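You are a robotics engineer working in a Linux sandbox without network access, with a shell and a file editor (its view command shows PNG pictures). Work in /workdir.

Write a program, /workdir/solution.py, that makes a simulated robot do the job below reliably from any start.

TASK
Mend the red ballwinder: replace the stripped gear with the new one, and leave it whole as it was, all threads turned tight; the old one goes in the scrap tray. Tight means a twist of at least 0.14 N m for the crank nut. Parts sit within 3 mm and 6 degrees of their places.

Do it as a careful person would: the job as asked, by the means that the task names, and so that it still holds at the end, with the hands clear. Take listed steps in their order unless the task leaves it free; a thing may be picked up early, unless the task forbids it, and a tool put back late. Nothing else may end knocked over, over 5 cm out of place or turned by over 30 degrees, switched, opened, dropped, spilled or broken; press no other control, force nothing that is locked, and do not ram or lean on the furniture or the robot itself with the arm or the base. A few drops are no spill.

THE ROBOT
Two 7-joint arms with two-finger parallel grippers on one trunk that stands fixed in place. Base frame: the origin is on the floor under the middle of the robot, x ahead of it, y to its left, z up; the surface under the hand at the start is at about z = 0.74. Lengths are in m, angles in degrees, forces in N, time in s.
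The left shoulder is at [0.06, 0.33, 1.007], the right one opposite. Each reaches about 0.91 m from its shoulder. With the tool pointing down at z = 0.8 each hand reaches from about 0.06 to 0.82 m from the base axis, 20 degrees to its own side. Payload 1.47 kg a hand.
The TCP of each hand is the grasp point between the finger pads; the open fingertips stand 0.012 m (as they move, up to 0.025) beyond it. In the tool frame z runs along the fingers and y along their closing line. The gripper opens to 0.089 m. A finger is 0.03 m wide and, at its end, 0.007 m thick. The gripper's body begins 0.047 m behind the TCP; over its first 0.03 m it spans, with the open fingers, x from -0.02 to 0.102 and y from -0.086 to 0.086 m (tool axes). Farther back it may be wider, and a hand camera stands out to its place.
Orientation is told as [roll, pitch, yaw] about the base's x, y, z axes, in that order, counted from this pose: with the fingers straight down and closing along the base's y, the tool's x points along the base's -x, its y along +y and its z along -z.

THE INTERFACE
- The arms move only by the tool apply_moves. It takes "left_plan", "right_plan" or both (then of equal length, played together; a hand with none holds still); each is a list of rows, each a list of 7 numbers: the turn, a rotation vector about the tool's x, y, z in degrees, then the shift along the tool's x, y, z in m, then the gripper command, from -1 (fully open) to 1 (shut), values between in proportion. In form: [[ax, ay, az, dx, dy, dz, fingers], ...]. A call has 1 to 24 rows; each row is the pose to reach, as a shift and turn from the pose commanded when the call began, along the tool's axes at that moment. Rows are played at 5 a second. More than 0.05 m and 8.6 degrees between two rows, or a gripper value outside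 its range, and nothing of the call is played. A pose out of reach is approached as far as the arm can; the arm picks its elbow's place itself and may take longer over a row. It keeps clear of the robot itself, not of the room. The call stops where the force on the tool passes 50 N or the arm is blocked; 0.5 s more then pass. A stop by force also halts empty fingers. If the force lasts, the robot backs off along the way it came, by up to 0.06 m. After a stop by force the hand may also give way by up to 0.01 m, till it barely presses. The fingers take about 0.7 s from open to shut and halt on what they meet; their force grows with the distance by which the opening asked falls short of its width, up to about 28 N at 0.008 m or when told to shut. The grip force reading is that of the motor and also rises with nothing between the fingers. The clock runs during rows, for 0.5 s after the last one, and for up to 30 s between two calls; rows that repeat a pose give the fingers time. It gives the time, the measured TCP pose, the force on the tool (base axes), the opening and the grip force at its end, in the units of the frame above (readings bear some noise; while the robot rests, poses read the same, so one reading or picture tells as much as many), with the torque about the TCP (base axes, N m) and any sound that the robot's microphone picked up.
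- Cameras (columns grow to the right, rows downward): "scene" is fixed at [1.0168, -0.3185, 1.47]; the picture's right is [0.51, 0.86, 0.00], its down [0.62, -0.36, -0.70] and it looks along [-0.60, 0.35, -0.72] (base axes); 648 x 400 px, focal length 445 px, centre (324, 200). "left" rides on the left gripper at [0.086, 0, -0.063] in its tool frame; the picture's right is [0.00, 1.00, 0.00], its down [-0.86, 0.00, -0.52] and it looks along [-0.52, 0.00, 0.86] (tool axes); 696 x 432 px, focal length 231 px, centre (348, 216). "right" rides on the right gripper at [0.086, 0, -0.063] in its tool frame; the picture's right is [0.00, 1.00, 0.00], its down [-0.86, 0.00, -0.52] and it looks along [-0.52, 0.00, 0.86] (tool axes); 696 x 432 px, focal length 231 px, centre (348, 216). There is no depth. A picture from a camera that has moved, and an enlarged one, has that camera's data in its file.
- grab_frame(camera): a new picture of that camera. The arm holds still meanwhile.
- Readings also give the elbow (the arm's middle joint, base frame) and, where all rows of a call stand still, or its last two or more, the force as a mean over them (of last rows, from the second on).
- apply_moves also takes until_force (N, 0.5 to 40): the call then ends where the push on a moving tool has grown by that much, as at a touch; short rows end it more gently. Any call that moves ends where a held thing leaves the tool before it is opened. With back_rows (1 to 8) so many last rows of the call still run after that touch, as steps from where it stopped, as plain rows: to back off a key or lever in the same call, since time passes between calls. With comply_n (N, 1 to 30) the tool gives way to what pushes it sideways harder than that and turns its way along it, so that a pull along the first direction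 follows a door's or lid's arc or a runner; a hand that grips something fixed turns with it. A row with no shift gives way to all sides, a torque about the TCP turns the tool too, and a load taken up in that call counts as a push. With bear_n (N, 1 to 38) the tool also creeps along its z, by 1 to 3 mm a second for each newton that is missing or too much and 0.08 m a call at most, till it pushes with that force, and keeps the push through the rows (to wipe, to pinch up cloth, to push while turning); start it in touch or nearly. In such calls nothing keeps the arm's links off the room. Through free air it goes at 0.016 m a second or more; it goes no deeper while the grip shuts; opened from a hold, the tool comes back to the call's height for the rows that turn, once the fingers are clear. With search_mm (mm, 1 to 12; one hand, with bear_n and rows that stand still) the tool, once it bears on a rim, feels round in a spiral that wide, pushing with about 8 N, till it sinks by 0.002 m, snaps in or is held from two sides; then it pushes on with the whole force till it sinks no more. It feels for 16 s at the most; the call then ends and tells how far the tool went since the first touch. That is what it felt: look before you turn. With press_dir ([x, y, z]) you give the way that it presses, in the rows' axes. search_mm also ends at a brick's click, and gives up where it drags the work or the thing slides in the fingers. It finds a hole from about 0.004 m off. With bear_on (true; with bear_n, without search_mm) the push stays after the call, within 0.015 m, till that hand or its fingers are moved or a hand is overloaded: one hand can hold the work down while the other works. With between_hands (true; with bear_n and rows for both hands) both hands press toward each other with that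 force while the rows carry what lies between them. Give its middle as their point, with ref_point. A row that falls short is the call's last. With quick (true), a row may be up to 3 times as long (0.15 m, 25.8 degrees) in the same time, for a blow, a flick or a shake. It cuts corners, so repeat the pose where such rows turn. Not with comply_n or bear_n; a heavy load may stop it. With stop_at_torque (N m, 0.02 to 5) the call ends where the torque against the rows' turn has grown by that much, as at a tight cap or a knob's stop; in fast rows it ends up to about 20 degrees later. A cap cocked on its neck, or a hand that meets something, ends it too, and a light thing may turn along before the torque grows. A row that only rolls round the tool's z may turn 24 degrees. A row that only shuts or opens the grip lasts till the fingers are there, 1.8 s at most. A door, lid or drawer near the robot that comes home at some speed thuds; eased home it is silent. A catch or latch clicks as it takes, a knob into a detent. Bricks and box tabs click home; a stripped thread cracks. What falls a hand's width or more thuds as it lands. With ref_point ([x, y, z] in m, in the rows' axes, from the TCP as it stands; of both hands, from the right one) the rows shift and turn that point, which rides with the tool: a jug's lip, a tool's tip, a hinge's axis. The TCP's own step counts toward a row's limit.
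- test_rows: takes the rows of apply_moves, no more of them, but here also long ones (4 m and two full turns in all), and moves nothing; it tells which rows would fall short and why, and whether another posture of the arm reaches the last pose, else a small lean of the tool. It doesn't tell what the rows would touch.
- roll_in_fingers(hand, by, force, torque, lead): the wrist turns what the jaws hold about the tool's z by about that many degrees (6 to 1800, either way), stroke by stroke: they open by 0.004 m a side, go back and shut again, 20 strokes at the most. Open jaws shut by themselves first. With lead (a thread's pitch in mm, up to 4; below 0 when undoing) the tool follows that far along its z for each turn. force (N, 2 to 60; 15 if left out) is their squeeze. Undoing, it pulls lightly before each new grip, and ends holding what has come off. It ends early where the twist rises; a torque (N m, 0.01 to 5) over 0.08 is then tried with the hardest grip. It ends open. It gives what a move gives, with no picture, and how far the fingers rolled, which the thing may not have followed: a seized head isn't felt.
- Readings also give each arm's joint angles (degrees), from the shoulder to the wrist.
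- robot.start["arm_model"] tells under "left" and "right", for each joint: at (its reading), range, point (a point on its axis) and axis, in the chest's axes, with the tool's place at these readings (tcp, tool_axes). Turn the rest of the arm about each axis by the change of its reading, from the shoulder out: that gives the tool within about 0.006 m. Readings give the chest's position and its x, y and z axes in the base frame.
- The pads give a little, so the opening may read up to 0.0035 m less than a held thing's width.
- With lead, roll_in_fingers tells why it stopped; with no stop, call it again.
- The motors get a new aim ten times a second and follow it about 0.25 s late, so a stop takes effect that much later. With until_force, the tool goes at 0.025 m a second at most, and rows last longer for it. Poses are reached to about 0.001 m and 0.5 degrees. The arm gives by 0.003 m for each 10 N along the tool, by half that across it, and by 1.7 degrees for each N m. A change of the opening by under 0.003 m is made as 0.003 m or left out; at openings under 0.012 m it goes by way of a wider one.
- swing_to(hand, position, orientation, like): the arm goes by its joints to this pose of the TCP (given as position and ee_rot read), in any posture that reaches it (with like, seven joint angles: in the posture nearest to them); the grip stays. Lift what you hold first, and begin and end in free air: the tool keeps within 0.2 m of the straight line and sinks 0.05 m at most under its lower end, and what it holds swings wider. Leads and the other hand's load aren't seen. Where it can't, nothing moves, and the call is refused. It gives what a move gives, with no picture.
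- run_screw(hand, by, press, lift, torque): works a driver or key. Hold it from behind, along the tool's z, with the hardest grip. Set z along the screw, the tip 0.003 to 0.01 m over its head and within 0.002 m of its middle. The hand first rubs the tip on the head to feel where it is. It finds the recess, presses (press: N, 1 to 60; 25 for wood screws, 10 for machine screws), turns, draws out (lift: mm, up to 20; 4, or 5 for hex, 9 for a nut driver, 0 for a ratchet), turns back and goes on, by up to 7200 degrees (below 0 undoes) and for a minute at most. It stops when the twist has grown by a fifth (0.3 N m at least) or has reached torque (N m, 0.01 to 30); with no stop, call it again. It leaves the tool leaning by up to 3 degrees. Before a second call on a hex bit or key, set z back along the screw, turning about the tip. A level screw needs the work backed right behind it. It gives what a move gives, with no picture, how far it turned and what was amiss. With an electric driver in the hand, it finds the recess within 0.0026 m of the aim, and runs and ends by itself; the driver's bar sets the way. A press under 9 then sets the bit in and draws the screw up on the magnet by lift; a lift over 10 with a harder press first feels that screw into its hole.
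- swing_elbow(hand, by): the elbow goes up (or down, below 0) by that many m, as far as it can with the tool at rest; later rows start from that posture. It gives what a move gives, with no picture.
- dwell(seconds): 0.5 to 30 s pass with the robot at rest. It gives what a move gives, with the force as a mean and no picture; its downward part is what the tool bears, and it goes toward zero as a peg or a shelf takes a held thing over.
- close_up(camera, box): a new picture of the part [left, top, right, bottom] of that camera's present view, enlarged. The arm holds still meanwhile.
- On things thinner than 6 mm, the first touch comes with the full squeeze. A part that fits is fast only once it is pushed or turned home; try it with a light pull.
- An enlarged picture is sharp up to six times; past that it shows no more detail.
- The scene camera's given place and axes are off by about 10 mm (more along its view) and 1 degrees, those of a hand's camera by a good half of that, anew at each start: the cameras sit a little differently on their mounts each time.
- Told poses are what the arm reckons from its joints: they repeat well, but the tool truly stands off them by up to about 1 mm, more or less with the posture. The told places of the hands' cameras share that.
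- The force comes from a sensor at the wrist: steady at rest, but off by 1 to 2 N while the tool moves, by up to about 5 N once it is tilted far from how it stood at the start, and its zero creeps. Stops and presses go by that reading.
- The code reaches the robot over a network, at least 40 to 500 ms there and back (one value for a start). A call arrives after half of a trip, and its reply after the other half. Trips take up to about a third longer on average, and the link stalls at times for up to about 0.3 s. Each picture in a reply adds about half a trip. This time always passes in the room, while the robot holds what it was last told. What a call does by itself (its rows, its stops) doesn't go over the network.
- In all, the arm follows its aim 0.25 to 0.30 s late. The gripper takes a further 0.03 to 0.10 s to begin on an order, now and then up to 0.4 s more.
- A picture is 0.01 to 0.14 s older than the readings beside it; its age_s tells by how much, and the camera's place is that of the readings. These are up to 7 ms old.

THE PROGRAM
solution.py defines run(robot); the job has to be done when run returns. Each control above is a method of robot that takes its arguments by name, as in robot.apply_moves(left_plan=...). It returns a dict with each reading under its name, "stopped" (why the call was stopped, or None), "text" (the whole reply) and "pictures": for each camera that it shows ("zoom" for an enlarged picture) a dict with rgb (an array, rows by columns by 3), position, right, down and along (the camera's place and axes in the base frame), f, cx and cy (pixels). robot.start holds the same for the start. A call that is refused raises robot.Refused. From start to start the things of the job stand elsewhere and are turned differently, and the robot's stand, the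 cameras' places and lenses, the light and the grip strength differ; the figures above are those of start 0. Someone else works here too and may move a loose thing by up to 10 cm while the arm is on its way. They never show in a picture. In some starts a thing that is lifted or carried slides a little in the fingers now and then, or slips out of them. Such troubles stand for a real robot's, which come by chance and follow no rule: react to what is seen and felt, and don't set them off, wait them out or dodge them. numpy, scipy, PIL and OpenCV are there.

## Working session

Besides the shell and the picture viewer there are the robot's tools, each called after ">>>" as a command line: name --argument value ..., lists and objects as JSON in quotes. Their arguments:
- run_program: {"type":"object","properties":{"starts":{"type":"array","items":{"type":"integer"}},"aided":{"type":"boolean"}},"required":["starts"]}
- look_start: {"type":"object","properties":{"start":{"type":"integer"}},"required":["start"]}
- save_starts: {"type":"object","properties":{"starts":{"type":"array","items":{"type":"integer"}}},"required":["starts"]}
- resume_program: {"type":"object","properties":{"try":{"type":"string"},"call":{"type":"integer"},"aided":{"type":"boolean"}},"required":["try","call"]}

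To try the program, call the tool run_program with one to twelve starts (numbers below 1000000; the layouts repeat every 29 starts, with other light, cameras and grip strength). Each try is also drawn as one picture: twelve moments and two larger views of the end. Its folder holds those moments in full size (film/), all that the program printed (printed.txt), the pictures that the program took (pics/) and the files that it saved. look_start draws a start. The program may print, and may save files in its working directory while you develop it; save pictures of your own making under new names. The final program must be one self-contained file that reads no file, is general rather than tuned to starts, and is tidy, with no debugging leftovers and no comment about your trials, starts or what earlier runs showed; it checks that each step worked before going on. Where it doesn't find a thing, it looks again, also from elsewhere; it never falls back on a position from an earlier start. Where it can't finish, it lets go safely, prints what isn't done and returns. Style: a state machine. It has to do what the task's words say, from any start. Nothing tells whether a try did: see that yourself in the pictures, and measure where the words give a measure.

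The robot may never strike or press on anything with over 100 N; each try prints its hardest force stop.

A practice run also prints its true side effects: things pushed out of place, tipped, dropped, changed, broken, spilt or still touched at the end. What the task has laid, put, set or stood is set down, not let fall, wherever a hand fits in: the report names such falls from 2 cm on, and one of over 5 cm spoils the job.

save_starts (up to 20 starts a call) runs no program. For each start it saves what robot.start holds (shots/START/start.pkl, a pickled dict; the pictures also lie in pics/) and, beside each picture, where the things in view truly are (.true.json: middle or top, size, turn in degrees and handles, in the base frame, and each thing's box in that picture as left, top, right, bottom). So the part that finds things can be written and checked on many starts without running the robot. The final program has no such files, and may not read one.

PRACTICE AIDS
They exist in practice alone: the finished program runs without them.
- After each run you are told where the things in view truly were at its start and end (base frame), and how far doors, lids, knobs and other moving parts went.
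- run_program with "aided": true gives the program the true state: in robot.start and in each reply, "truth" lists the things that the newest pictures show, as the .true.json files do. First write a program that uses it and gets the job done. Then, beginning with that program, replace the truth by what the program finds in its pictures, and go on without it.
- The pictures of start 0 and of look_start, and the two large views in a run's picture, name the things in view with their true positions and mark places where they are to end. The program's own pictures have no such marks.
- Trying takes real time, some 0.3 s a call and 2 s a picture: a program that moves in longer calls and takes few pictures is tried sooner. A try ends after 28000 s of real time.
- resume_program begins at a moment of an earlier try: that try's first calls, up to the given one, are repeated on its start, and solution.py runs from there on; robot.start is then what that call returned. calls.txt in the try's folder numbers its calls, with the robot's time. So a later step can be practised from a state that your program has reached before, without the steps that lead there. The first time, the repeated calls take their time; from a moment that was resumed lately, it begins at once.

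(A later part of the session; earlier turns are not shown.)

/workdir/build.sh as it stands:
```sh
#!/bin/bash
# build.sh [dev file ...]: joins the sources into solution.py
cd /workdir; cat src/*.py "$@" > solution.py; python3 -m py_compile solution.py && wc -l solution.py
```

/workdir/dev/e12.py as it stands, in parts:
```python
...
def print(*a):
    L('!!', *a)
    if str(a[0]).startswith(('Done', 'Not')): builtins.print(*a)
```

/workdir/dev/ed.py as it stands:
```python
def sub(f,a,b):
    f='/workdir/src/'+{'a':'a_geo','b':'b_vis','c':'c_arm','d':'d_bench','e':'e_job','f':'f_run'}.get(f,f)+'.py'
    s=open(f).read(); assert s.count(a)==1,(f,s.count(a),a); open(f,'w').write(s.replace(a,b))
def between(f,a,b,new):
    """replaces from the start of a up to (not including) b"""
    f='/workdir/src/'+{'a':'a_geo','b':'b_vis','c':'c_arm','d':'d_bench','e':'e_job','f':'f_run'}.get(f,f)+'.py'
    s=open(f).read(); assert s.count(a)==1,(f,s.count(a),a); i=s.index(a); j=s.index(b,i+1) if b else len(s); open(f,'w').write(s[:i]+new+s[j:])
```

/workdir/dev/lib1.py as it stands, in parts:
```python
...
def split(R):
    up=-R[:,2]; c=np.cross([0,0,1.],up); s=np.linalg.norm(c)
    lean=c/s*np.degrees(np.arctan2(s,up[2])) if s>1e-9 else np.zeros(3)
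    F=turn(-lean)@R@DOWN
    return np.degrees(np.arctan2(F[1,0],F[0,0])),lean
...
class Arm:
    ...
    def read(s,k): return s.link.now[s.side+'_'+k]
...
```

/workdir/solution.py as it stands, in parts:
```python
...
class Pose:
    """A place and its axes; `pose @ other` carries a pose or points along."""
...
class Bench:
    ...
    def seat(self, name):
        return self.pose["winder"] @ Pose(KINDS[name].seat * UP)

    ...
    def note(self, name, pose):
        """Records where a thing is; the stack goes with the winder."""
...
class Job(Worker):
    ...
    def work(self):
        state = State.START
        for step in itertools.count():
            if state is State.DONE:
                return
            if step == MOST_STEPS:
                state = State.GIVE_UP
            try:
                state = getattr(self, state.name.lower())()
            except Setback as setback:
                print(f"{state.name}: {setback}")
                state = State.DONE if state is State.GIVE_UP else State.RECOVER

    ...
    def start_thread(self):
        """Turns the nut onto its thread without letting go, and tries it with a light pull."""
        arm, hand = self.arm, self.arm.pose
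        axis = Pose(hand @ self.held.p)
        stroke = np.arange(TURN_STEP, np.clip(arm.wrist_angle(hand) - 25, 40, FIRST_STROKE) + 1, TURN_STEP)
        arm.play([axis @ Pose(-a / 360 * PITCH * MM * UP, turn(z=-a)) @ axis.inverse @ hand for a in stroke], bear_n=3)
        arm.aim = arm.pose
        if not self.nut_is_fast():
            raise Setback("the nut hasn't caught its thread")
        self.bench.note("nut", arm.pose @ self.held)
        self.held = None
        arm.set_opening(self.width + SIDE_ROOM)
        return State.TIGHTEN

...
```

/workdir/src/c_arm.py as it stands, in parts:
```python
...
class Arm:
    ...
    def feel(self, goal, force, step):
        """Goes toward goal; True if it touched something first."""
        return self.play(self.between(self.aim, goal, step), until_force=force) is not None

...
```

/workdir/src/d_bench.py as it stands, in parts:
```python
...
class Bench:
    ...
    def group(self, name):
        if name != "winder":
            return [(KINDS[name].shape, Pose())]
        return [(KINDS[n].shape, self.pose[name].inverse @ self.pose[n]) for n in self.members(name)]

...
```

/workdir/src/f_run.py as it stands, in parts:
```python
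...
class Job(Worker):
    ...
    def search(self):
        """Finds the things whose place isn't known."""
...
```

>>> run_program --starts '[225,226,227,228,229,4417,9032,15881,70214,123457,500009,876543]'

```text
start 225: the program ran to its end; ended at 971 s after 329 calls; force stops 0; side effects: none; picture: runs/027_start225/film.png
truly, at the start (base frame, m): ballwinder base middle [0.603, -0.064, 0.798], turned 48.0 degrees; new gear middle [0.727, 0.128, 0.765], turned -134.0 degrees; gear guard middle [0.58, -0.09, 0.78], turned 48.0 degrees; ballwinder crank middle [0.588, -0.11, 0.81], turned 48.0 degrees; crank nut middle [0.574, -0.097, 0.81], turned 48.0 degrees; stripped gear middle [0.574, -0.097, 0.779], turned 48.0 degrees; scrap tray top [0.74, -0.258, 0.744], turned 90.0 degrees
truly, at the end (base frame, m): ballwinder base middle [0.602, -0.064, 0.798], turned 48.0 degrees; new gear middle [0.571, -0.098, 0.779], turned -132.0 degrees; gear guard middle [0.579, -0.091, 0.78], turned 48.0 degrees; ballwinder crank middle [0.585, -0.111, 0.81], turned 46.0 degrees; crank nut middle [0.572, -0.098, 0.81], turned -148.0 degrees; stripped gear middle [0.74, -0.257, 0.76], turned 29.0 degrees; scrap tray top [0.74, -0.258, 0.744], turned 90.0 degrees
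970 Done: the new gear is in, the nut is tight and the old gear is in the tray.

start 226: the program ran to its end; ended at 807 s after 284 calls; force stops 0; side effects: none; picture: runs/027_start226/film.png
truly, at the start (base frame, m): ballwinder base middle [0.588, 0.096, 0.798], turned 8.0 degrees; new gear middle [0.746, 0.302, 0.765], turned 155.0 degrees; gear guard middle [0.553, 0.091, 0.78], turned 8.0 degrees; ballwinder crank middle [0.546, 0.071, 0.81], turned 8.0 degrees; crank nut middle [0.543, 0.09, 0.81], turned 8.0 degrees; scrap tray top [0.688, -0.223, 0.744], turned 88.0 degrees
truly, at the end (base frame, m): ballwinder base middle [0.587, 0.096, 0.798], turned 8.0 degrees; new gear middle [0.543, 0.091, 0.779], turned 128.0 degrees; gear guard middle [0.552, 0.091, 0.78], turned 8.0 degrees; ballwinder crank middle [0.546, 0.072, 0.81], turned 9.0 degrees; crank nut middle [0.543, 0.09, 0.81], turned 164.0 degrees; stripped gear middle [0.687, -0.222, 0.76], turned -31.0 degrees; scrap tray top [0.688, -0.223, 0.744], turned 88.0 degrees; small yellow t-shirt middle [0.677, -0.425, 0.751], its own corners (two of the hem, then the upper outer ends) [[0.657, -0.315, 0.754], [0.732, -0.32, 0.748], [0.745, -0.4, 0.749], [0.614, -0.392, 0.751]], the middle of its top edge [0.679, -0.314, 0.75], 27% lying open
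806 Done: the new gear is in, the nut is tight and the old gear is in the tray.

start 227: the program ran to its end; ended at 882 s after 291 calls; force stops 0; side effects: none; picture: runs/027_start227/film.png
truly, at the start (base frame, m): ballwinder base middle [0.661, -0.031, 0.798], turned 79.0 degrees; new gear middle [0.69, 0.292, 0.765], turned 0.0 degrees; gear guard middle [0.655, -0.066, 0.78], turned 79.0 degrees; ballwinder crank middle [0.672, -0.079, 0.81], turned 79.0 degrees; crank nut middle [0.653, -0.076, 0.81], turned 79.0 degrees; stripped gear middle [0.653, -0.076, 0.779], turned 79.0 degrees; scrap tray top [0.672, -0.209, 0.744], turned 85.0 degrees; scrap tray middle [0.672, -0.209, 0.75], turned 85.0 degrees
truly, at the end (base frame, m): ballwinder base middle [0.661, -0.032, 0.798], turned 79.0 degrees; new gear middle [0.652, -0.076, 0.779], turned -41.0 degrees; gear guard middle [0.654, -0.067, 0.78], turned 79.0 degrees; ballwinder crank middle [0.671, -0.08, 0.81], turned 77.0 degrees; crank nut middle [0.652, -0.076, 0.81], turned 93.0 degrees; stripped gear middle [0.671, -0.208, 0.76], turned 79.0 degrees; scrap tray top [0.672, -0.209, 0.744], turned 85.0 degrees; small yellow t-shirt middle [0.652, -0.443, 0.751], its own corners (two of the hem, then the upper outer ends) [[0.636, -0.332, 0.754], [0.711, -0.339, 0.748], [0.722, -0.419, 0.749], [0.591, -0.408, 0.751]], the middle of its top edge [0.658, -0.332, 0.75], 27% lying open
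882 Done: the new gear is in, the nut is tight and the old gear is in the tray.

start 228: the program ran to its end; ended at 868 s after 285 calls; force stops 0; side effects: none; picture: runs/027_start228/film.png
truly, at the start (base frame, m): ballwinder base middle [0.548, -0.087, 0.798], turned 142.0 degrees; new gear middle [0.696, 0.181, 0.763], turned -94.0 degrees; gear guard middle [0.576, -0.108, 0.78], turned 142.0 degrees; ballwinder crank middle [0.595, -0.1, 0.81], turned 142.0 degrees; crank nut middle [0.583, -0.115, 0.81], turned 142.0 degrees; scrap tray top [0.668, -0.271, 0.744], turned 101.0 degrees; repair board middle [0.632, 0.18, 0.751], turned 80.0 degrees
truly, at the end (base frame, m): ballwinder base middle [0.548, -0.087, 0.798], turned 142.0 degrees; new gear middle [0.584, -0.115, 0.779], turned -95.0 degrees; gear guard middle [0.576, -0.109, 0.78], turned 142.0 degrees; ballwinder crank middle [0.594, -0.099, 0.81], turned 144.0 degrees; crank nut middle [0.584, -0.114, 0.81], turned -130.0 degrees; stripped gear middle [0.67, -0.27, 0.76], turned 121.0 degrees; scrap tray top [0.668, -0.271, 0.744], turned 101.0 degrees; small yellow t-shirt middle [0.643, -0.518, 0.751], its own corners (two of the hem, then the upper outer ends) [[0.617, -0.408, 0.754], [0.693, -0.411, 0.748], [0.71, -0.489, 0.749], [0.578, -0.488, 0.751]], the middle of its top edge [0.64, -0.407, 0.75], 27% lying open; scrap tray middle [0.668, -0.271, 0.75], turned 101.0 degrees
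868 Done: the new gear is in, the nut is tight and the old gear is in the tray.

start 229: the program ran to its end; ended at 846 s after 309 calls; force stops 0; side effects: none; picture: runs/027_start229/film.png
truly, at the start (base frame, m): ballwinder base middle [0.663, -0.095, 0.798], turned 60.0 degrees; new gear middle [0.675, 0.19, 0.765], turned -148.0 degrees; gear guard middle [0.646, -0.126, 0.78], turned 60.0 degrees; ballwinder crank middle [0.658, -0.144, 0.81], turned 60.0 degrees; crank nut middle [0.641, -0.134, 0.81], turned 60.0 degrees; stripped gear middle [0.641, -0.134, 0.779], turned 60.0 degrees; scrap tray top [0.684, -0.338, 0.744], turned 107.0 degrees
truly, at the end (base frame, m): ballwinder base middle [0.663, -0.095, 0.798], turned 60.0 degrees; new gear middle [0.64, -0.134, 0.779], turned -179.0 degrees; gear guard middle [0.646, -0.126, 0.78], turned 60.0 degrees; ballwinder crank middle [0.657, -0.143, 0.81], turned 60.0 degrees; crank nut middle [0.641, -0.134, 0.81], turned -151.0 degrees; stripped gear middle [0.683, -0.337, 0.76], turned 40.0 degrees; scrap tray top [0.684, -0.338, 0.744], turned 107.0 degrees
846 Done: the new gear is in, the nut is tight and the old gear is in the tray.

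start 4417: the program ran to its end; ended at 848 s after 299 calls; force stops 0; side effects: none; picture: runs/027_start4417/film.png
truly, at the start (base frame, m): ballwinder base middle [0.622, -0.039, 0.798], turned 71.0 degrees; new gear middle [0.648, 0.124, 0.765], turned 45.0 degrees; gear guard middle [0.611, -0.072, 0.78], turned 71.0 degrees; ballwinder crank middle [0.626, -0.088, 0.81], turned 71.0 degrees; crank nut middle [0.608, -0.081, 0.81], turned 71.0 degrees; stripped gear middle [0.608, -0.082, 0.779], turned 71.0 degrees; scrap tray top [0.673, -0.28, 0.744], turned 113.0 degrees; scrap tray middle [0.673, -0.28, 0.75], turned 113.0 degrees
truly, at the end (base frame, m): ballwinder base middle [0.622, -0.039, 0.798], turned 71.0 degrees; new gear middle [0.607, -0.081, 0.779], turned -51.0 degrees; gear guard middle [0.61, -0.073, 0.78], turned 71.0 degrees; ballwinder crank middle [0.625, -0.088, 0.81], turned 67.0 degrees; crank nut middle [0.607, -0.081, 0.81], turned 149.0 degrees; stripped gear middle [0.672, -0.28, 0.76], turned 51.0 degrees; scrap tray top [0.673, -0.28, 0.744], turned 113.0 degrees; small yellow t-shirt middle [0.632, -0.517, 0.751], its own corners (two of the hem, then the upper outer ends) [[0.613, -0.406, 0.754], [0.688, -0.412, 0.748], [0.701, -0.492, 0.749], [0.569, -0.482, 0.751]], the middle of its top edge [0.636, -0.406, 0.75], 27% lying open
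848 Done: the new gear is in, the nut is tight and the old gear is in the tray.

start 9032: the program ran to its end; ended at 894 s after 313 calls; force stops 0; side effects: none; picture: runs/027_start9032/film.png
truly, at the start (base frame, m): ballwinder base middle [0.69, 0.076, 0.798], turned 60.0 degrees; new gear middle [0.574, 0.3, 0.765], turned -118.0 degrees; gear guard middle [0.672, 0.045, 0.78], turned 60.0 degrees; ballwinder crank middle [0.684, 0.027, 0.81], turned 60.0 degrees; crank nut middle [0.667, 0.036, 0.81], turned 60.0 degrees; stripped gear middle [0.667, 0.036, 0.779], turned 60.0 degrees; scrap tray top [0.72, -0.198, 0.744], turned 78.0 degrees; repair board middle [0.632, 0.274, 0.751], turned 106.0 degrees
truly, at the end (base frame, m): ballwinder base middle [0.686, 0.076, 0.798], turned 58.0 degrees; gear guard middle [0.668, 0.046, 0.78], turned 58.0 degrees; ballwinder crank middle [0.678, 0.028, 0.81], turned 57.0 degrees; crank nut middle [0.663, 0.038, 0.81], turned 162.0 degrees; stripped gear middle [0.721, -0.2, 0.76], turned 38.0 degrees; scrap tray top [0.72, -0.198, 0.744], turned 78.0 degrees; repair board middle [0.632, 0.275, 0.751], turned 106.0 degrees
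684 TIGHTEN: the nut isn't where it was
894 Done: the new gear is in, the nut is tight and the old gear is in the tray.

start 15881: the program ran to its end; ended at 831 s after 312 calls; force stops 0; side effects: none; picture: runs/027_start15881/film.png
truly, at the start (base frame, m): ballwinder base middle [0.576, 0.027, 0.798], turned 75.0 degrees; new gear middle [0.613, 0.23, 0.765], turned -10.0 degrees; gear guard middle [0.567, -0.007, 0.78], turned 75.0 degrees; ballwinder crank middle [0.583, -0.022, 0.81], turned 75.0 degrees; crank nut middle [0.565, -0.017, 0.81], turned 75.0 degrees; stripped gear middle [0.565, -0.017, 0.779], turned 75.0 degrees; scrap tray top [0.691, -0.218, 0.744], turned 102.0 degrees; repair board middle [0.656, 0.235, 0.751], turned 95.0 degrees
truly, at the end (base frame, m): ballwinder base middle [0.576, 0.027, 0.798], turned 75.0 degrees; new gear middle [0.564, -0.017, 0.779], turned -106.0 degrees; gear guard middle [0.567, -0.007, 0.78], turned 75.0 degrees; ballwinder crank middle [0.582, -0.022, 0.81], turned 72.0 degrees; crank nut middle [0.564, -0.017, 0.81], turned 119.0 degrees; stripped gear middle [0.691, -0.218, 0.76], turned 60.0 degrees; scrap tray top [0.691, -0.218, 0.744], turned 102.0 degrees; repair board middle [0.655, 0.235, 0.751], turned 95.0 degrees
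831 Done: the new gear is in, the nut is tight and the old gear is in the tray.

start 70214: the program ran to its end; ended at 865 s after 312 calls; force stops 0; side effects: none; picture: runs/027_start70214/film.png
truly, at the start (base frame, m): ballwinder base middle [0.643, 0.015, 0.798], turned 103.0 degrees; new gear middle [0.679, 0.216, 0.765], turned 33.0 degrees; gear guard middle [0.651, -0.019, 0.78], turned 103.0 degrees; ballwinder crank middle [0.672, -0.024, 0.81], turned 103.0 degrees; crank nut middle [0.653, -0.029, 0.81], turned 103.0 degrees; stripped gear middle [0.653, -0.029, 0.779], turned 103.0 degrees; scrap tray top [0.771, -0.252, 0.744], turned 102.0 degrees; repair board middle [0.721, 0.214, 0.751], turned 101.0 degrees
truly, at the end (base frame, m): ballwinder base middle [0.643, 0.015, 0.798], turned 103.0 degrees; new gear middle [0.653, -0.029, 0.779], turned -15.0 degrees; gear guard middle [0.652, -0.02, 0.78], turned 103.0 degrees; ballwinder crank middle [0.671, -0.024, 0.81], turned 104.0 degrees; crank nut middle [0.653, -0.029, 0.81], turned 155.0 degrees; stripped gear middle [0.76, -0.254, 0.76], turned 83.0 degrees; scrap tray top [0.771, -0.252, 0.744], turned 102.0 degrees
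531 PICK: the guard isn't where it was
865 Done: the new gear is in, the nut is tight and the old gear is in the tray.

start 123457: the program ran to its end; ended at 868 s after 297 calls; force stops 0; side effects: none; picture: runs/027_start123457/film.png
truly, at the start (base frame, m): ballwinder base middle [0.695, 0.025, 0.798], turned 59.0 degrees; new gear middle [0.662, 0.261, 0.765], turned -125.0 degrees; gear guard middle [0.676, -0.005, 0.78], turned 59.0 degrees; ballwinder crank middle [0.687, -0.023, 0.81], turned 59.0 degrees; crank nut middle [0.671, -0.013, 0.81], turned 59.0 degrees; stripped gear middle [0.671, -0.013, 0.779], turned 59.0 degrees; scrap tray top [0.67, -0.185, 0.744], turned 88.0 degrees; scrap tray middle [0.67, -0.185, 0.75], turned 88.0 degrees; repair board middle [0.637, 0.23, 0.751], turned 94.0 degrees
truly, at the end (base frame, m): ballwinder base middle [0.695, 0.025, 0.798], turned 59.0 degrees; new gear middle [0.671, -0.013, 0.779], turned -120.0 degrees; gear guard middle [0.677, -0.006, 0.78], turned 58.0 degrees; ballwinder crank middle [0.687, -0.023, 0.81], turned 57.0 degrees; crank nut middle [0.671, -0.014, 0.81], turned 107.0 degrees; stripped gear middle [0.67, -0.185, 0.76], turned 40.0 degrees; scrap tray top [0.67, -0.185, 0.744], turned 88.0 degrees; repair board middle [0.637, 0.23, 0.751], turned 94.0 degrees
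867 Done: the new gear is in, the nut is tight and the old gear is in the tray.

start 500009: the program ran to its end; ended at 788 s after 263 calls; force stops 0; side effects: none; picture: runs/027_start500009/film.png
truly, at the start (base frame, m): ballwinder base middle [0.525, 0.001, 0.798], turned 81.0 degrees; new gear middle [0.698, 0.235, 0.764], turned -77.0 degrees; gear guard middle [0.519, -0.034, 0.78], turned 81.0 degrees; ballwinder crank middle [0.536, -0.047, 0.81], turned 81.0 degrees; crank nut middle [0.517, -0.044, 0.81], turned 81.0 degrees; scrap tray top [0.639, -0.198, 0.744], turned 82.0 degrees; scrap tray middle [0.639, -0.198, 0.75], turned 82.0 degrees; repair board middle [0.638, 0.247, 0.751], turned 81.0 degrees
truly, at the end (base frame, m): ballwinder base middle [0.525, 0.0, 0.798], turned 81.0 degrees; new gear middle [0.517, -0.044, 0.779], turned -101.0 degrees; gear guard middle [0.519, -0.035, 0.78], turned 81.0 degrees; ballwinder crank middle [0.536, -0.047, 0.81], turned 80.0 degrees; crank nut middle [0.517, -0.044, 0.81], turned -160.0 degrees; stripped gear middle [0.639, -0.198, 0.76], turned 56.0 degrees; scrap tray top [0.639, -0.198, 0.744], turned 82.0 degrees; repair board middle [0.638, 0.247, 0.751], turned 81.0 degrees; small yellow t-shirt middle [0.66, -0.436, 0.751], its own corners (two of the hem, then the upper outer ends) [[0.633, -0.327, 0.754], [0.708, -0.328, 0.748], [0.727, -0.406, 0.749], [0.595, -0.407, 0.751]], the middle of its top edge [0.656, -0.325, 0.75], 27% lying open
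788 Done: the new gear is in, the nut is tight and the old gear is in the tray.

start 876543: the program ran to its end; ended at 1074 s after 417 calls; force stops 0; side effects: none; picture: runs/027_start876543/film.png
truly, at the start (base frame, m): ballwinder base middle [0.576, 0.027, 0.798], turned 75.0 degrees; new gear middle [0.613, 0.23, 0.765], turned -10.0 degrees; gear guard middle [0.567, -0.007, 0.78], turned 75.0 degrees; ballwinder crank middle [0.583, -0.021, 0.81], turned 75.0 degrees; crank nut middle [0.565, -0.017, 0.81], turned 75.0 degrees; scrap tray top [0.691, -0.218, 0.744], turned 102.0 degrees
truly, at the end (base frame, m): ballwinder base middle [0.576, 0.027, 0.798], turned 75.0 degrees; new gear middle [0.564, -0.016, 0.779], turned -45.0 degrees; gear guard middle [0.567, -0.007, 0.78], turned 75.0 degrees; ballwinder crank middle [0.582, -0.022, 0.81], turned 73.0 degrees; crank nut middle [0.564, -0.016, 0.81], turned -167.0 degrees; stripped gear middle [0.69, -0.217, 0.76], turned 55.0 degrees; scrap tray top [0.691, -0.218, 0.744], turned 102.0 degrees; repair board middle [0.655, 0.235, 0.751], turned 95.0 degrees
1074 Done: the new gear is in, the nut is tight and the old gear is in the tray.
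```

```bash
cd /workdir; for s in 876543 225 9032; do echo "--- $s"; grep -E '==|!!' runs/027_start$s/my_log.txt | grep -v CHOOSE | sed -E "s/ *([0-9]+)\.. (==|!!) /\1 /; s/ \[.*//" | tr '\n' ';'; echo; done; echo; grep -E 'stack (True|False)|== [^C]' runs/027_start9032/my_log.txt | sed -E "s/ lean.*//; s/ +/ /g; s/ \['.*//; s/ \[\] .*//; s/ 7[34][0-9]\..\]/]/" | tr '\n' ';' | cut -c1-2600
```

```text
--- 876543
0 START None;5 SURVEY None;106 SEARCH None;127 UNSCREW nut;397 PUT_DOWN nut;410 PICK crank;443 PUT_DOWN crank;457 PICK guard;491 PUT_DOWN guard;507 PICK old gear;538 PUT_DOWN old gear;558 PICK new gear;590 FIT new gear;623 PICK guard;646 FIT guard;653 PUT_DOWN guard;670 PICK new gear;695 FIT new gear;718 PICK guard;739 FIT guard;765 PICK crank;788 FIT crank;814 PICK nut;837 FIT nut;837 PUT_DOWN nut;847 PICK nut;858 FIT nut;875 START_THREAD nut;886 TIGHTEN nut;1053 INSPECT nut;1074 Done: the new gear is in, the nut is tight and the old gear is in the tray.;
--- 225
0 START None;4 SURVEY None;103 SEARCH None;171 UNSCREW nut;404 PUT_DOWN nut;423 PICK crank;451 PUT_DOWN crank;465 PICK guard;497 PUT_DOWN guard;512 PICK old gear;542 PUT_DOWN old gear;560 PICK new gear;591 FIT new gear;625 PICK guard;646 FIT guard;670 PICK crank;696 FIT crank;720 PICK nut;742 FIT nut;776 START_THREAD nut;787 TIGHTEN nut;955 INSPECT nut;970 Done: the new gear is in, the nut is tight and the old gear is in the tray.;
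--- 9032
0 START None;5 SURVEY None;108 SEARCH None;129 UNSCREW nut;340 PUT_DOWN nut;355 PICK crank;374 PUT_DOWN crank;390 PICK guard;411 PUT_DOWN guard;425 PICK old gear;460 PUT_DOWN old gear;479 PICK new gear;506 FIT new gear;535 PICK guard;556 FIT guard;579 PICK crank;600 FIT crank;625 PICK nut;639 FIT nut;673 START_THREAD nut;684 TIGHTEN nut;684 TIGHTEN: the nut isn't where it was;684 RECOVER nut;687 SURVEY nut;687 SEARCH nut;711 TIGHTEN nut;871 INSPECT nut;893 Done: the new gear is in, the nut is tight and the old gear is in the tray.;

 0.0 == START None; 5.1 == SURVEY None; 108.2 == SEARCH None; 129.9 == UNSCREW nut; 143.9 stack True [665.8 35.4] yaw 60.1; 153.3 stack True [666.2 35.6] yaw 60.1; 161.9 stack True [665.8 35.7] yaw 60.1; 215.6 stack True [666.1 35.6] yaw 60.2; 290.1 stack True [665.7 35.1] yaw 60.1; 340.1 == PUT_DOWN nut; 355.1 == PICK crank; 362.0 stack True [665.9 35.6] yaw 60.1; 374.8 == PUT_DOWN crank; 390.5 == PICK guard; 396.6 stack True [666.1 35.6] yaw 60.1; 411.7 == PUT_DOWN guard; 425.5 == PICK old gear; 442.6 stack True [667.7 35.7] yaw 60.0; 460.0 == PUT_DOWN old gear; 479.3 == PICK new gear; 506.4 == FIT new gear; 514.6 stack True [665.9 35.7] yaw 60.1; 535.7 stack True [666.1 35.6] yaw 60.1; 535.7 == PICK guard; 556.4 == FIT guard; 561.4 stack True [665.7 35.4] yaw 60.1; 579.1 stack True [665.8 35.2] yaw 60.1; 579.1 == PICK crank; 600.9 == FIT crank; 608.1 stack True [665.8 35.2] yaw 60.2; 625.8 stack True [665.8 35.2] yaw 60.2; 625.8 == PICK nut; 639.4 == FIT nut; 644.3 stack True [666.1 34.9] yaw 60.3; 673.4 == START_THREAD nut; 684.2 == TIGHTEN nut; 684.2 stack False [661.8 36.3] yaw 58.3; 684.2 == RECOVER nut; 687.0 == SURVEY nut; 687.0 == SEARCH nut; 701.7 stack True [661.7 36.4] yaw 58.3; 711.9 == TIGHTEN nut; 711.9 stack True [661.9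 36.4] yaw 58.3; 777.3 stack True [661.6 36.5] yaw 58.4; 839.4 stack True [661.5 36.3] yaw 58.2; 869.1 stack True [661.4 36.5] yaw 58.3; 871.4 == INSPECT nut; 874.2 stack True [661.3 36.4] yaw 58.2;
```

View /workdir/runs/027_start9032/film.png

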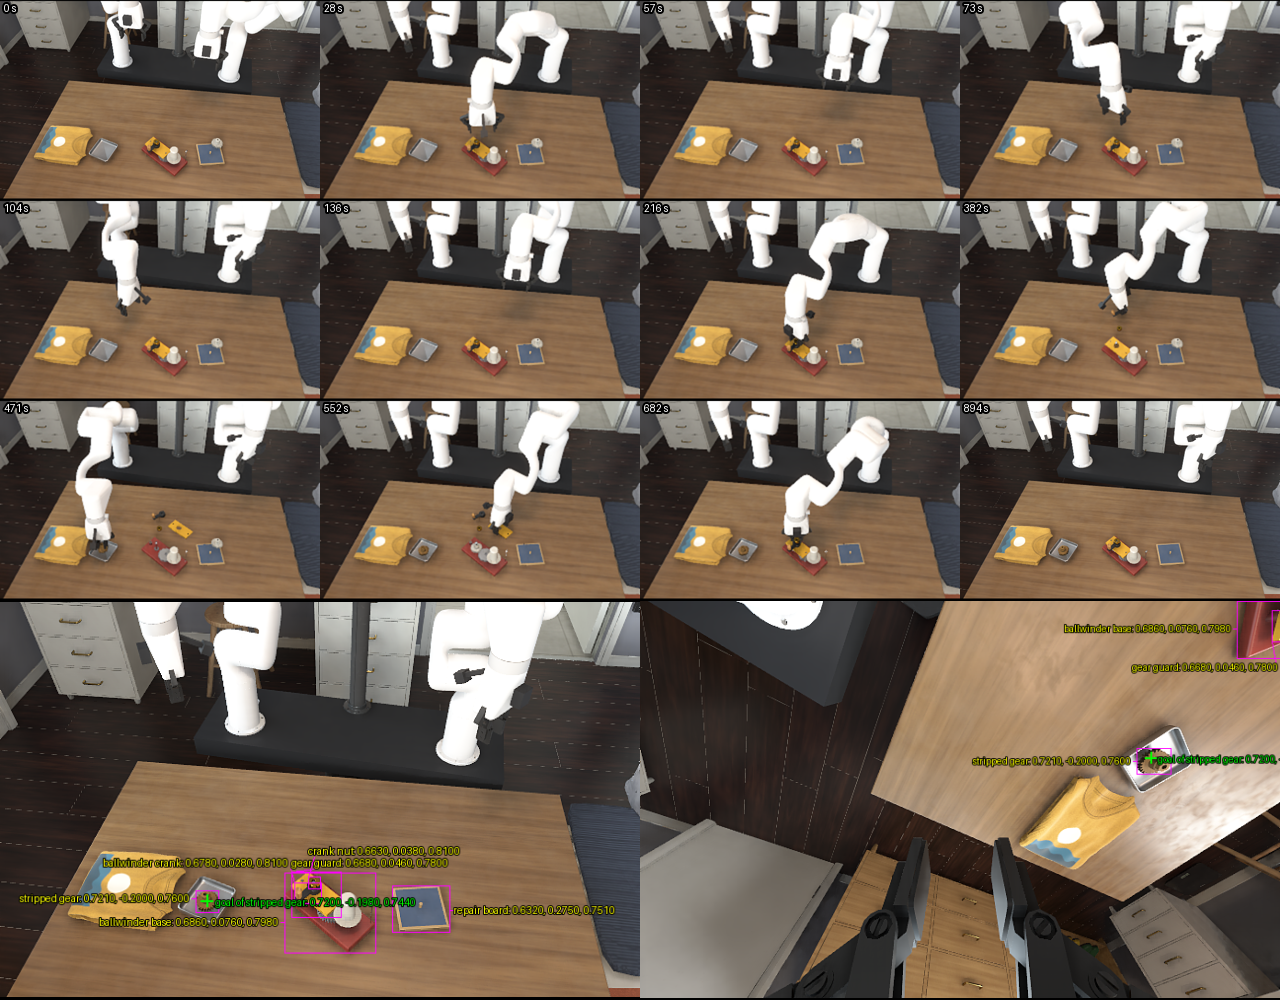

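```bash
cd /workdir && f() { awk -v a=$2 -v b=$3 '$1>=a && $1<=b' runs/$1/my_log.txt | grep -vE ' pic ' | sed -E "s/q \[[^]]*\]//; s/ +/ /g; s/'//g; s/until_force/uf/; s/press_dir: \[[^]]*\]//; s/stopped in row ([0-9]+) \([a-z]* hand\): /STOP\1 /; s/apply //" | cut -c1-${4:-190}; }; f 027_start9032 644 685; echo; f 027_start876543 622 624 110; f 027_start876543 650 654 110;
```

```text
 644.3 l 17 [651.0 39.4 855.0] yaw -149.8 lean (-0.1 -0.1) w 25.1 F [-0.4, -0.1, -0.8] Tz -0.010 
 644.3 recognise 072 winder () 0.752 [666.2 34.7 740.3] yaw 60.1 lean (-0.0 0.0)
 644.3 fit 072 crank 7 0.709
 644.3 fit 072 guard 4 0.894
 644.3 stack True [666.1 34.9 740.3] yaw 60.3 lean (-0.0 0.0)
 644.3 crank [-0.3 1.1 1.0] yaw 2.1 lean (4.8 1.1) True
 644.3 guard [0.0 0.0 0.0] yaw -0.0 lean (0.0 0.0) True
 647.1 l 6 [666.1 34.7 856.2] yaw -149.8 lean (-0.2 -0.1) w 25.1 F [-0.5, -0.1, -0.4] Tz -0.010 
 647.1 fit 073 nut 18 0.684
 647.1 held True nut [-0.6 -0.2 -30.3] yaw 150.0 lean (0.1 0.0)
 649.0 l 3 [666.1 34.8 856.0] yaw -149.8 lean (-0.1 -0.1) w 25.1 F [-0.4, -0.1, -0.5] Tz -0.010 
 650.0 l 1 {uf: 4} [666.4 33.9 853.5] yaw -149.9 lean (-0.1 -0.1) w 25.1 F [-0.3, 0.1, -0.4] Tz -0.010 
 650.9 l 1 {uf: 4} [666.3 34.1 851.3] yaw -149.9 lean (-0.1 -0.1) w 25.1 F [-0.2, 0.3, -0.4] Tz -0.010 
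 651.9 l 1 {uf: 4} [665.2 34.6 848.2] yaw -149.9 lean (-0.1 -0.1) w 25.1 F [-0.2, 0.0, -0.3] Tz 0.000 
 652.9 l 1 {uf: 4} [665.1 34.9 845.9] yaw -149.8 lean (-0.1 -0.1) w 25.1 F [-0.2, -0.1, -0.4] Tz 0.000 
 653.9 l 1 {uf: 4} [665.5 34.5 843.6] yaw -149.8 lean (-0.1 -0.1) w 25.1 F [-0.5, -0.1, -0.3] Tz -0.010 
 655.6 l 7 {uf: 3} [665.5 35.0 842.3] yaw -149.8 lean (-0.1 -0.1) w 25.1 F [-0.1, -0.1, -0.3] Tz -0.010 STOP5 the force on the tool changed by as much as was asked; the commanded pose now li
 673.4 l 3 {bear_n: 5, search_mm: 2, } [661.2 35.9 839.8] yaw -152.3 lean (0.7 -1.2) w 25.1 F [2.4, 1.2, 5.1] Tz -0.010 the left tool went since the first touch: [-0.0045, 0.0007, -0.0006]
 673.4 == START_THREAD nut [new gear, guard, crank] real 1662 cpu 74
 679.0 l 24 {bear_n: 3} [663.6 36.8 839.4] yaw 16.8 lean (-0.8 1.3) w 25.1 F [4.8, -1.2, 1.2] Tz 0.020 
 681.7 l 9 {uf: 6} [662.8 37.0 839.4] yaw 16.8 lean (-0.7 1.3) w 25.1 F [2.4, -0.3, -0.9] Tz -0.020 STOP9 the force on the tool changed by as much as was asked; the commanded pose now lies o
 682.6 l 1 [662.9 37.0 839.4] yaw 16.8 lean (-0.8 1.4) w 25.1 F [4.0, -0.6, -1.7] Tz -0.020 
 684.2 l 1 [662.9 37.0 839.4] yaw 16.8 lean (-0.7 1.4) w 38.4 F [-0.4, -0.2, -0.2] Tz 0.000 
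 684.2 == TIGHTEN nut [new gear, guard, crank, nut] real 1708 cpu 74
 684.2 recognise 074 winder () 0.732 [661.9 36.3 740.4] yaw 58.2 lean (-0.0 0.0)
 684.2 fit 074 nut 4 0.398
 684.2 stack False [661.8 36.3 740.4] yaw 58.3 lean (-0.0 0.0)
 684.2 nut [-1.1 4.4 5.9] yaw 106.4 lean (0.9 1.4) False
 684.2 crank [-0.3 1.0 1.0] yaw 2.0 lean (4.8 1.1) True
 684.2 !! TIGHTEN: the nut isnt where it was
 684.2 == RECOVER nut [new gear, guard, crank] real 1710 cpu 74

 622.0 l 1 [565.5 -16.1 800.0] yaw 29.4 lean (-0.5 0.2) w 35.6 F [-0.1, 0.1, -0.3] Tz 0.000 
 623.8 l 5 [565.3 -15.9 850.1] yaw 29.4 lean (-0.5 0.2) w 35.6 F [-0.1, 0.2, -0.4] Tz 0.010 
 623.8 recognise 058 winder () 0.797 [564.6 -16.1 739.4] yaw 75.2 lean (-0.0 -0.0)
 623.8 fit 058 old gear 4 0.866
 623.8 stack True [564.6 -16.1 739.4] yaw 75.2 lean (-0.0 -0.0)
 623.8 new gear [0.0 0.0 0.0] yaw -55.1 lean (0.0 0.0) True
 623.8 == CHOOSE new gear [new gear] real 1445 cpu 67
 623.8 == PICK guard [new gear] real 1445 cpu 67
 623.8 grip left [439.9 98.6 764.0] yaw 75.0 lean (-0.0 0.0) held [-10.0 0.0 -24.0] yaw 0.0 lean (0.0 0.0) w 0
 652.6 l 24 [625.8 -22.0 839.6] yaw 75.4 lean (0.2 0.0) w 54.0 F [-0.2, 0.1, -0.7] Tz -0.010 
 653.8 l 1 [626.0 -22.6 849.9] yaw 75.4 lean (0.2 0.0) w 54.0 F [-0.2, 0.3, -0.5] Tz -0.010 
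 653.8 recognise 061 winder () 0.799 [564.3 -16.5 739.5] yaw 75.1 lean (-0.0 -0.0)
 653.8 fit 061 old gear 4 0.840
 653.8 stack True [564.2 -16.4 739.5] yaw 75.0 lean (-0.0 -0.0)
 653.8 new gear [-0.4 -0.5 0.5] yaw -54.9 lean (-0.4 0.1) False
 653.8 == CHOOSE guard [new gear] real 1499 cpu 67
 653.8 == PUT_DOWN guard [new gear] real 1499 cpu 67
```

```bash
cd /workdir && python - <<'EOF'
import glob,re
for f in sorted(glob.glob('runs/02[467]_*/my_log.txt')):
    L=open(f).read().split('\n'); part=None
    for i,l in enumerate(L):
        m=re.search(r'== FIT ([a-z ]+) \[',l)
        if m: part=m.group(1)
        if 'search_mm' in l:
            P=lambda s:[float(x) for x in re.search(r'\[([\d.-]+ [\d.-]+ [\d.-]+)\]',s).group(1).split()]
            a,b=P(L[i-1]),P(l)
            print(f[14:-11],part,'dt %.0f'%(float(l.split()[0])-float(L[i-1].split()[0])),'moved',[round(y-x,1) for x,y in zip(a,b)],'since touch',l.split('touch:')[-1][:60])
EOF
```

```text
202 crank dt 4 moved [-0.8, 0.7, -6.8] since touch  [-0.0008, 0.0006, -0.0065] | stopped in row 3 (right hand):
203 new gear dt 8 moved [0.3, 0.7, -39.6] since touch  [0.0002, 0.0007, -0.0395] | stopped in row 3 (left hand): i
203 crank dt 4 moved [-0.2, -0.3, -6.3] since touch  [-0.0002, -0.0005, -0.0065] | stopped in row 3 (right hand)
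205 new gear dt 10 moved [-0.4, 0.1, -39.2] since touch  [-0.0011, 0.0004, 0.0] | stopped in row 3 (left hand): it s
205 crank dt 5 moved [0.1, -0.8, -6.4] since touch  [-0.0001, -0.0008, -0.0065] | stopped in row 3 (right hand)
206 crank dt 4 moved [-1.0, 0.2, -16.5] since touch  [-0.0011, 0.0002, -0.0065] | stopped in row 3 (right hand):
207 crank dt 5 moved [0.0, -1.4, -17.5] since touch  [-0.0006, -0.0016, -0.0175] | stopped in row 3 (right hand)
208 new gear dt 9 moved [-0.6, -0.3, -39.6] since touch  [-0.0006, 0.0004, 0.0] | stopped in row 3 (left hand): it s
208 crank dt 6 moved [0.8, 0.8, -6.5] since touch  [0.0007, 0.0008, -0.0066] | stopped in row 3 (left hand): i
210 new gear dt 8 moved [0.1, 0.5, -39.7] since touch  [0.0001, 0.0006, -0.0395] | stopped in row 3 (left hand): i
212 new gear dt 7 moved [-0.1, -0.2, -39.3] since touch  [-0.0005, 0.0001, -0.0395] | stopped in row 3 (left hand): 
212 crank dt 4 moved [-1.0, -0.1, -6.8] since touch  [-0.0008, -0.0001, -0.0065] | stopped in row 3 (left hand):
214 new gear dt 8 moved [-0.1, 0.9, -39.2] since touch  [-0.0004, 0.001, 0.0] | stopped in row 3 (left hand): it sa
215 crank dt 6 moved [0.8, 0.4, -6.6] since touch  [0.0006, 0.0009, -0.0066] | stopped in row 3 (left hand): i
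216 crank dt 12 moved [-3.5, 0.9, -5.9] since touch  [-0.0033, 0.001, -0.0001] | stopped in row 3 (left hand): i
217 new gear dt 8 moved [-0.5, -0.3, -39.7] since touch  [-0.0005, -0.0001, -0.0396] | stopped in row 3 (left hand):
217 crank dt 5 moved [-0.2, -0.1, -6.7] since touch  [-0.0004, -0.0003, -0.0065] | stopped in row 3 (right hand)
218 new gear dt 6 moved [-0.7, 0.2, -13.0] since touch  [-0.0007, 0.0003, -0.013] | stopped in row 3 (left hand): i
218 new gear dt 5 moved [0.5, 0.1, -16.5] since touch  [0.0, 0.0001, -0.0165] | stopped in row 3 (left hand): it s
218 crank dt 4 moved [-0.1, -0.3, -6.3] since touch  [-0.0001, -0.0003, -0.0065] | stopped in row 3 (right hand)
219 new gear dt 8 moved [0.0, 0.4, -39.6] since touch  [0.0, 0.0007, -0.0395] | stopped in row 3 (left hand): it s
219 crank dt 3 moved [-0.3, -0.5, -10.7] since touch  [-0.0003, -0.0006, -0.0107] | stopped in row 3 (right hand)
219 crank dt 4 moved [0.2, -1.3, -6.6] since touch  [-0.0001, -0.0012, -0.0066] | stopped in row 3 (right hand)
220 crank dt 4 moved [-1.0, 0.3, -17.3] since touch  [-0.0011, 0.0005, -0.0173] | stopped in row 3 (left hand): 
221 new gear dt 9 moved [-0.4, -0.4, -39.5] since touch  [-0.0005, -0.0003, -0.0396] | stopped in row 3 (left hand):
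221 crank dt 3 moved [-0.7, 0.0, -6.2] since touch  [-0.0004, 0.0003, -0.0064] | stopped in row 3 (left hand): 
222 new gear dt 9 moved [-0.1, 0.8, -29.0] since touch  [-0.0004, 0.0008, -0.0002] | stopped in row 3 (left hand): 
222 crank dt 4 moved [-0.1, -0.5, -16.5] since touch  [-0.0003, -0.0003, -0.0168] | stopped in row 3 (right hand)
222 nut dt 5 moved [-0.6, -0.4, -2.7] since touch  [-0.0007, -0.0002, -0.0028] | stopped in row 3 (right hand)
223 new gear dt 8 moved [-0.7, -0.2, -39.5] since touch  [-0.0009, 0.0001, -0.0394] | stopped in row 3 (left hand): 
123457 new gear dt 8 moved [-0.3, 0.1, -39.8] since touch  [-0.0004, 0.0001, -0.0396] | stopped in row 3 (left hand): 
123457 crank dt 5 moved [-0.2, -0.5, -6.5] since touch  [0.0, -0.0005, -0.0065] | stopped in row 3 (right hand): it
15881 new gear dt 5 moved [-0.4, 0.5, -26.6] since touch  [-0.0006, 0.0007, -0.0265] | stopped in row 3 (left hand): 
15881 crank dt 4 moved [0.0, -0.4, -6.4] since touch  [-0.0003, -0.0007, -0.0065] | stopped in row 3 (right hand)
225 new gear dt 8 moved [-0.1, 0.2, -39.6] since touch  [-0.0002, 0.0002, -0.0396] | stopped in row 3 (left hand): 
225 crank dt 4 moved [-0.4, -0.3, -6.4] since touch  [-0.0003, -0.0003, -0.0066] | stopped in row 3 (right hand)
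225 nut dt 18 moved [-2.5, -0.4, -2.5] since touch  [-0.0023, -0.0001, -0.0005]
226 new gear dt 8 moved [-0.8, -0.2, -39.7] since touch  [-0.0008, -0.0001, -0.0394] | stopped in row 3 (left hand):
227 new gear dt 8 moved [-0.3, 0.5, -39.4] since touch  [-0.0003, 0.0003, 0.0] | stopped in row 3 (left hand): it s
227 crank dt 6 moved [-0.6, 0.4, -6.3] since touch  [-0.0009, -0.0001, 0.0001] | stopped in row 3 (right hand):
228 new gear dt 9 moved [-0.8, 0.0, -39.1] since touch  [-0.0003, 0.0004, -0.0002] | stopped in row 3 (left hand): 
228 crank dt 5 moved [0.6, 2.1, -11.0] since touch  [0.0005, 0.0024, -0.011] | stopped in row 3 (left hand): it
228 crank dt 4 moved [-1.0, 0.1, -6.5] since touch  [-0.001, 0.0, -0.0066] | stopped in row 3 (left hand): it s
229 new gear dt 5 moved [-0.2, 0.2, -29.3] since touch  [-0.0003, 0.0001, -0.0295] | stopped in row 3 (right hand):
229 crank dt 3 moved [-0.4, -0.4, -6.7] since touch  [-0.0006, -0.0002, -0.0065] | stopped in row 3 (right hand)
4417 new gear dt 4 moved [-1.4, 1.0, -0.2] since touch  [-0.0014, 0.0011, -0.0001] | stopped in row 3 (left hand): 
4417 new gear dt 5 moved [0.9, -0.5, -39.5] since touch  [0.0007, -0.0009, -0.0395] | stopped in row 3 (left hand): 
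500009 new gear dt 8 moved [-0.8, 0.1, -39.6] since touch  [-0.0007, -0.0002, -0.0396] | stopped in row 3 (left hand):
70214 new gear dt 8 moved [-2.3, 0.5, -50.4] since touch  [-0.0021, 0.0008, -0.0506] | stopped in row 3 (left hand): 
70214 crank dt 6 moved [0.5, 0.7, -6.7] since touch  [0.0005, 0.0007, -0.0065] | stopped in row 3 (left hand): i
876543 new gear dt 11 moved [0.4, 1.0, -49.6] since touch  [0.0003, 0.0007, -0.0394] | stopped in row 3 (left hand): i
876543 crank dt 5 moved [-1.2, 0.0, -6.6] since touch  [-0.0011, -0.0001, -0.0065] | stopped in row 3 (left hand):
9032 new gear dt 6 moved [0.2, 0.2, -39.3] since touch  [0.0002, 0.0002, -0.0395] | stopped in row 3 (left hand): i
9032 crank dt 4 moved [-0.8, -0.3, -17.2] since touch  [-0.0006, -0.0001, -0.0169] | stopped in row 3 (left hand):
9032 nut dt 18 moved [-4.3, 0.9, -2.5] since touch  [-0.0045, 0.0007, -0.0006]
```

```bash
cd /workdir && cat > /tmp/e4.py <<'EOF'
exec(open('/workdir/dev/ed.py').read())
sub('f','''        self.bench.note("nut", arm.pose @ self.held)
''','''        seat = self.bench.seat("nut")
        self.bench.note("nut", Pose([*seat.p[:2], (arm.pose @ self.held).p[2]], seat.R))
''')
sub('f','''            except Setback as setback:
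                print(f"{state.name}: {setback}")
''','''            except (Setback, ValueError, cv2.error) as trouble:
                print(f"{state.name}: {trouble}")
''')
EOF
python /tmp/e4.py && ./build.sh && awk 'length > 120' solution.py | wc -l && grep -nE 'open\(|pickle|truth|imwrite|TODO|debug|trial|start [0-9]|import ' solution.py && grep -n 'print(' solution.py && tail -4 solution.py && md5sum solution.py && mkdir -p dev/old/src_028 && cp src/*.py dev/old/src_028/
```

```text
1891 solution.py
0
7:import contextlib
8:import enum
9:import functools
10:import itertools
11:from dataclasses import dataclass, replace
13:import cv2
14:import numpy as np
15:from scipy.optimize import least_squares
16:from scipy.spatial.transform import Rotation
1405:                print(f"{state.name}: {trouble}")
1691:                print(f"Can't find the {name}.")
1854:        print("Done: the new gear is in, the nut is tight and the old gear is in the tray.")
1874:        print("Not done:", "; ".join(self.left_to_do()) or "the last check")


def run(robot):
    Job(robot).work()
7d414dd450a8c33d81ff3e4f7d2fc98b  solution.py
```

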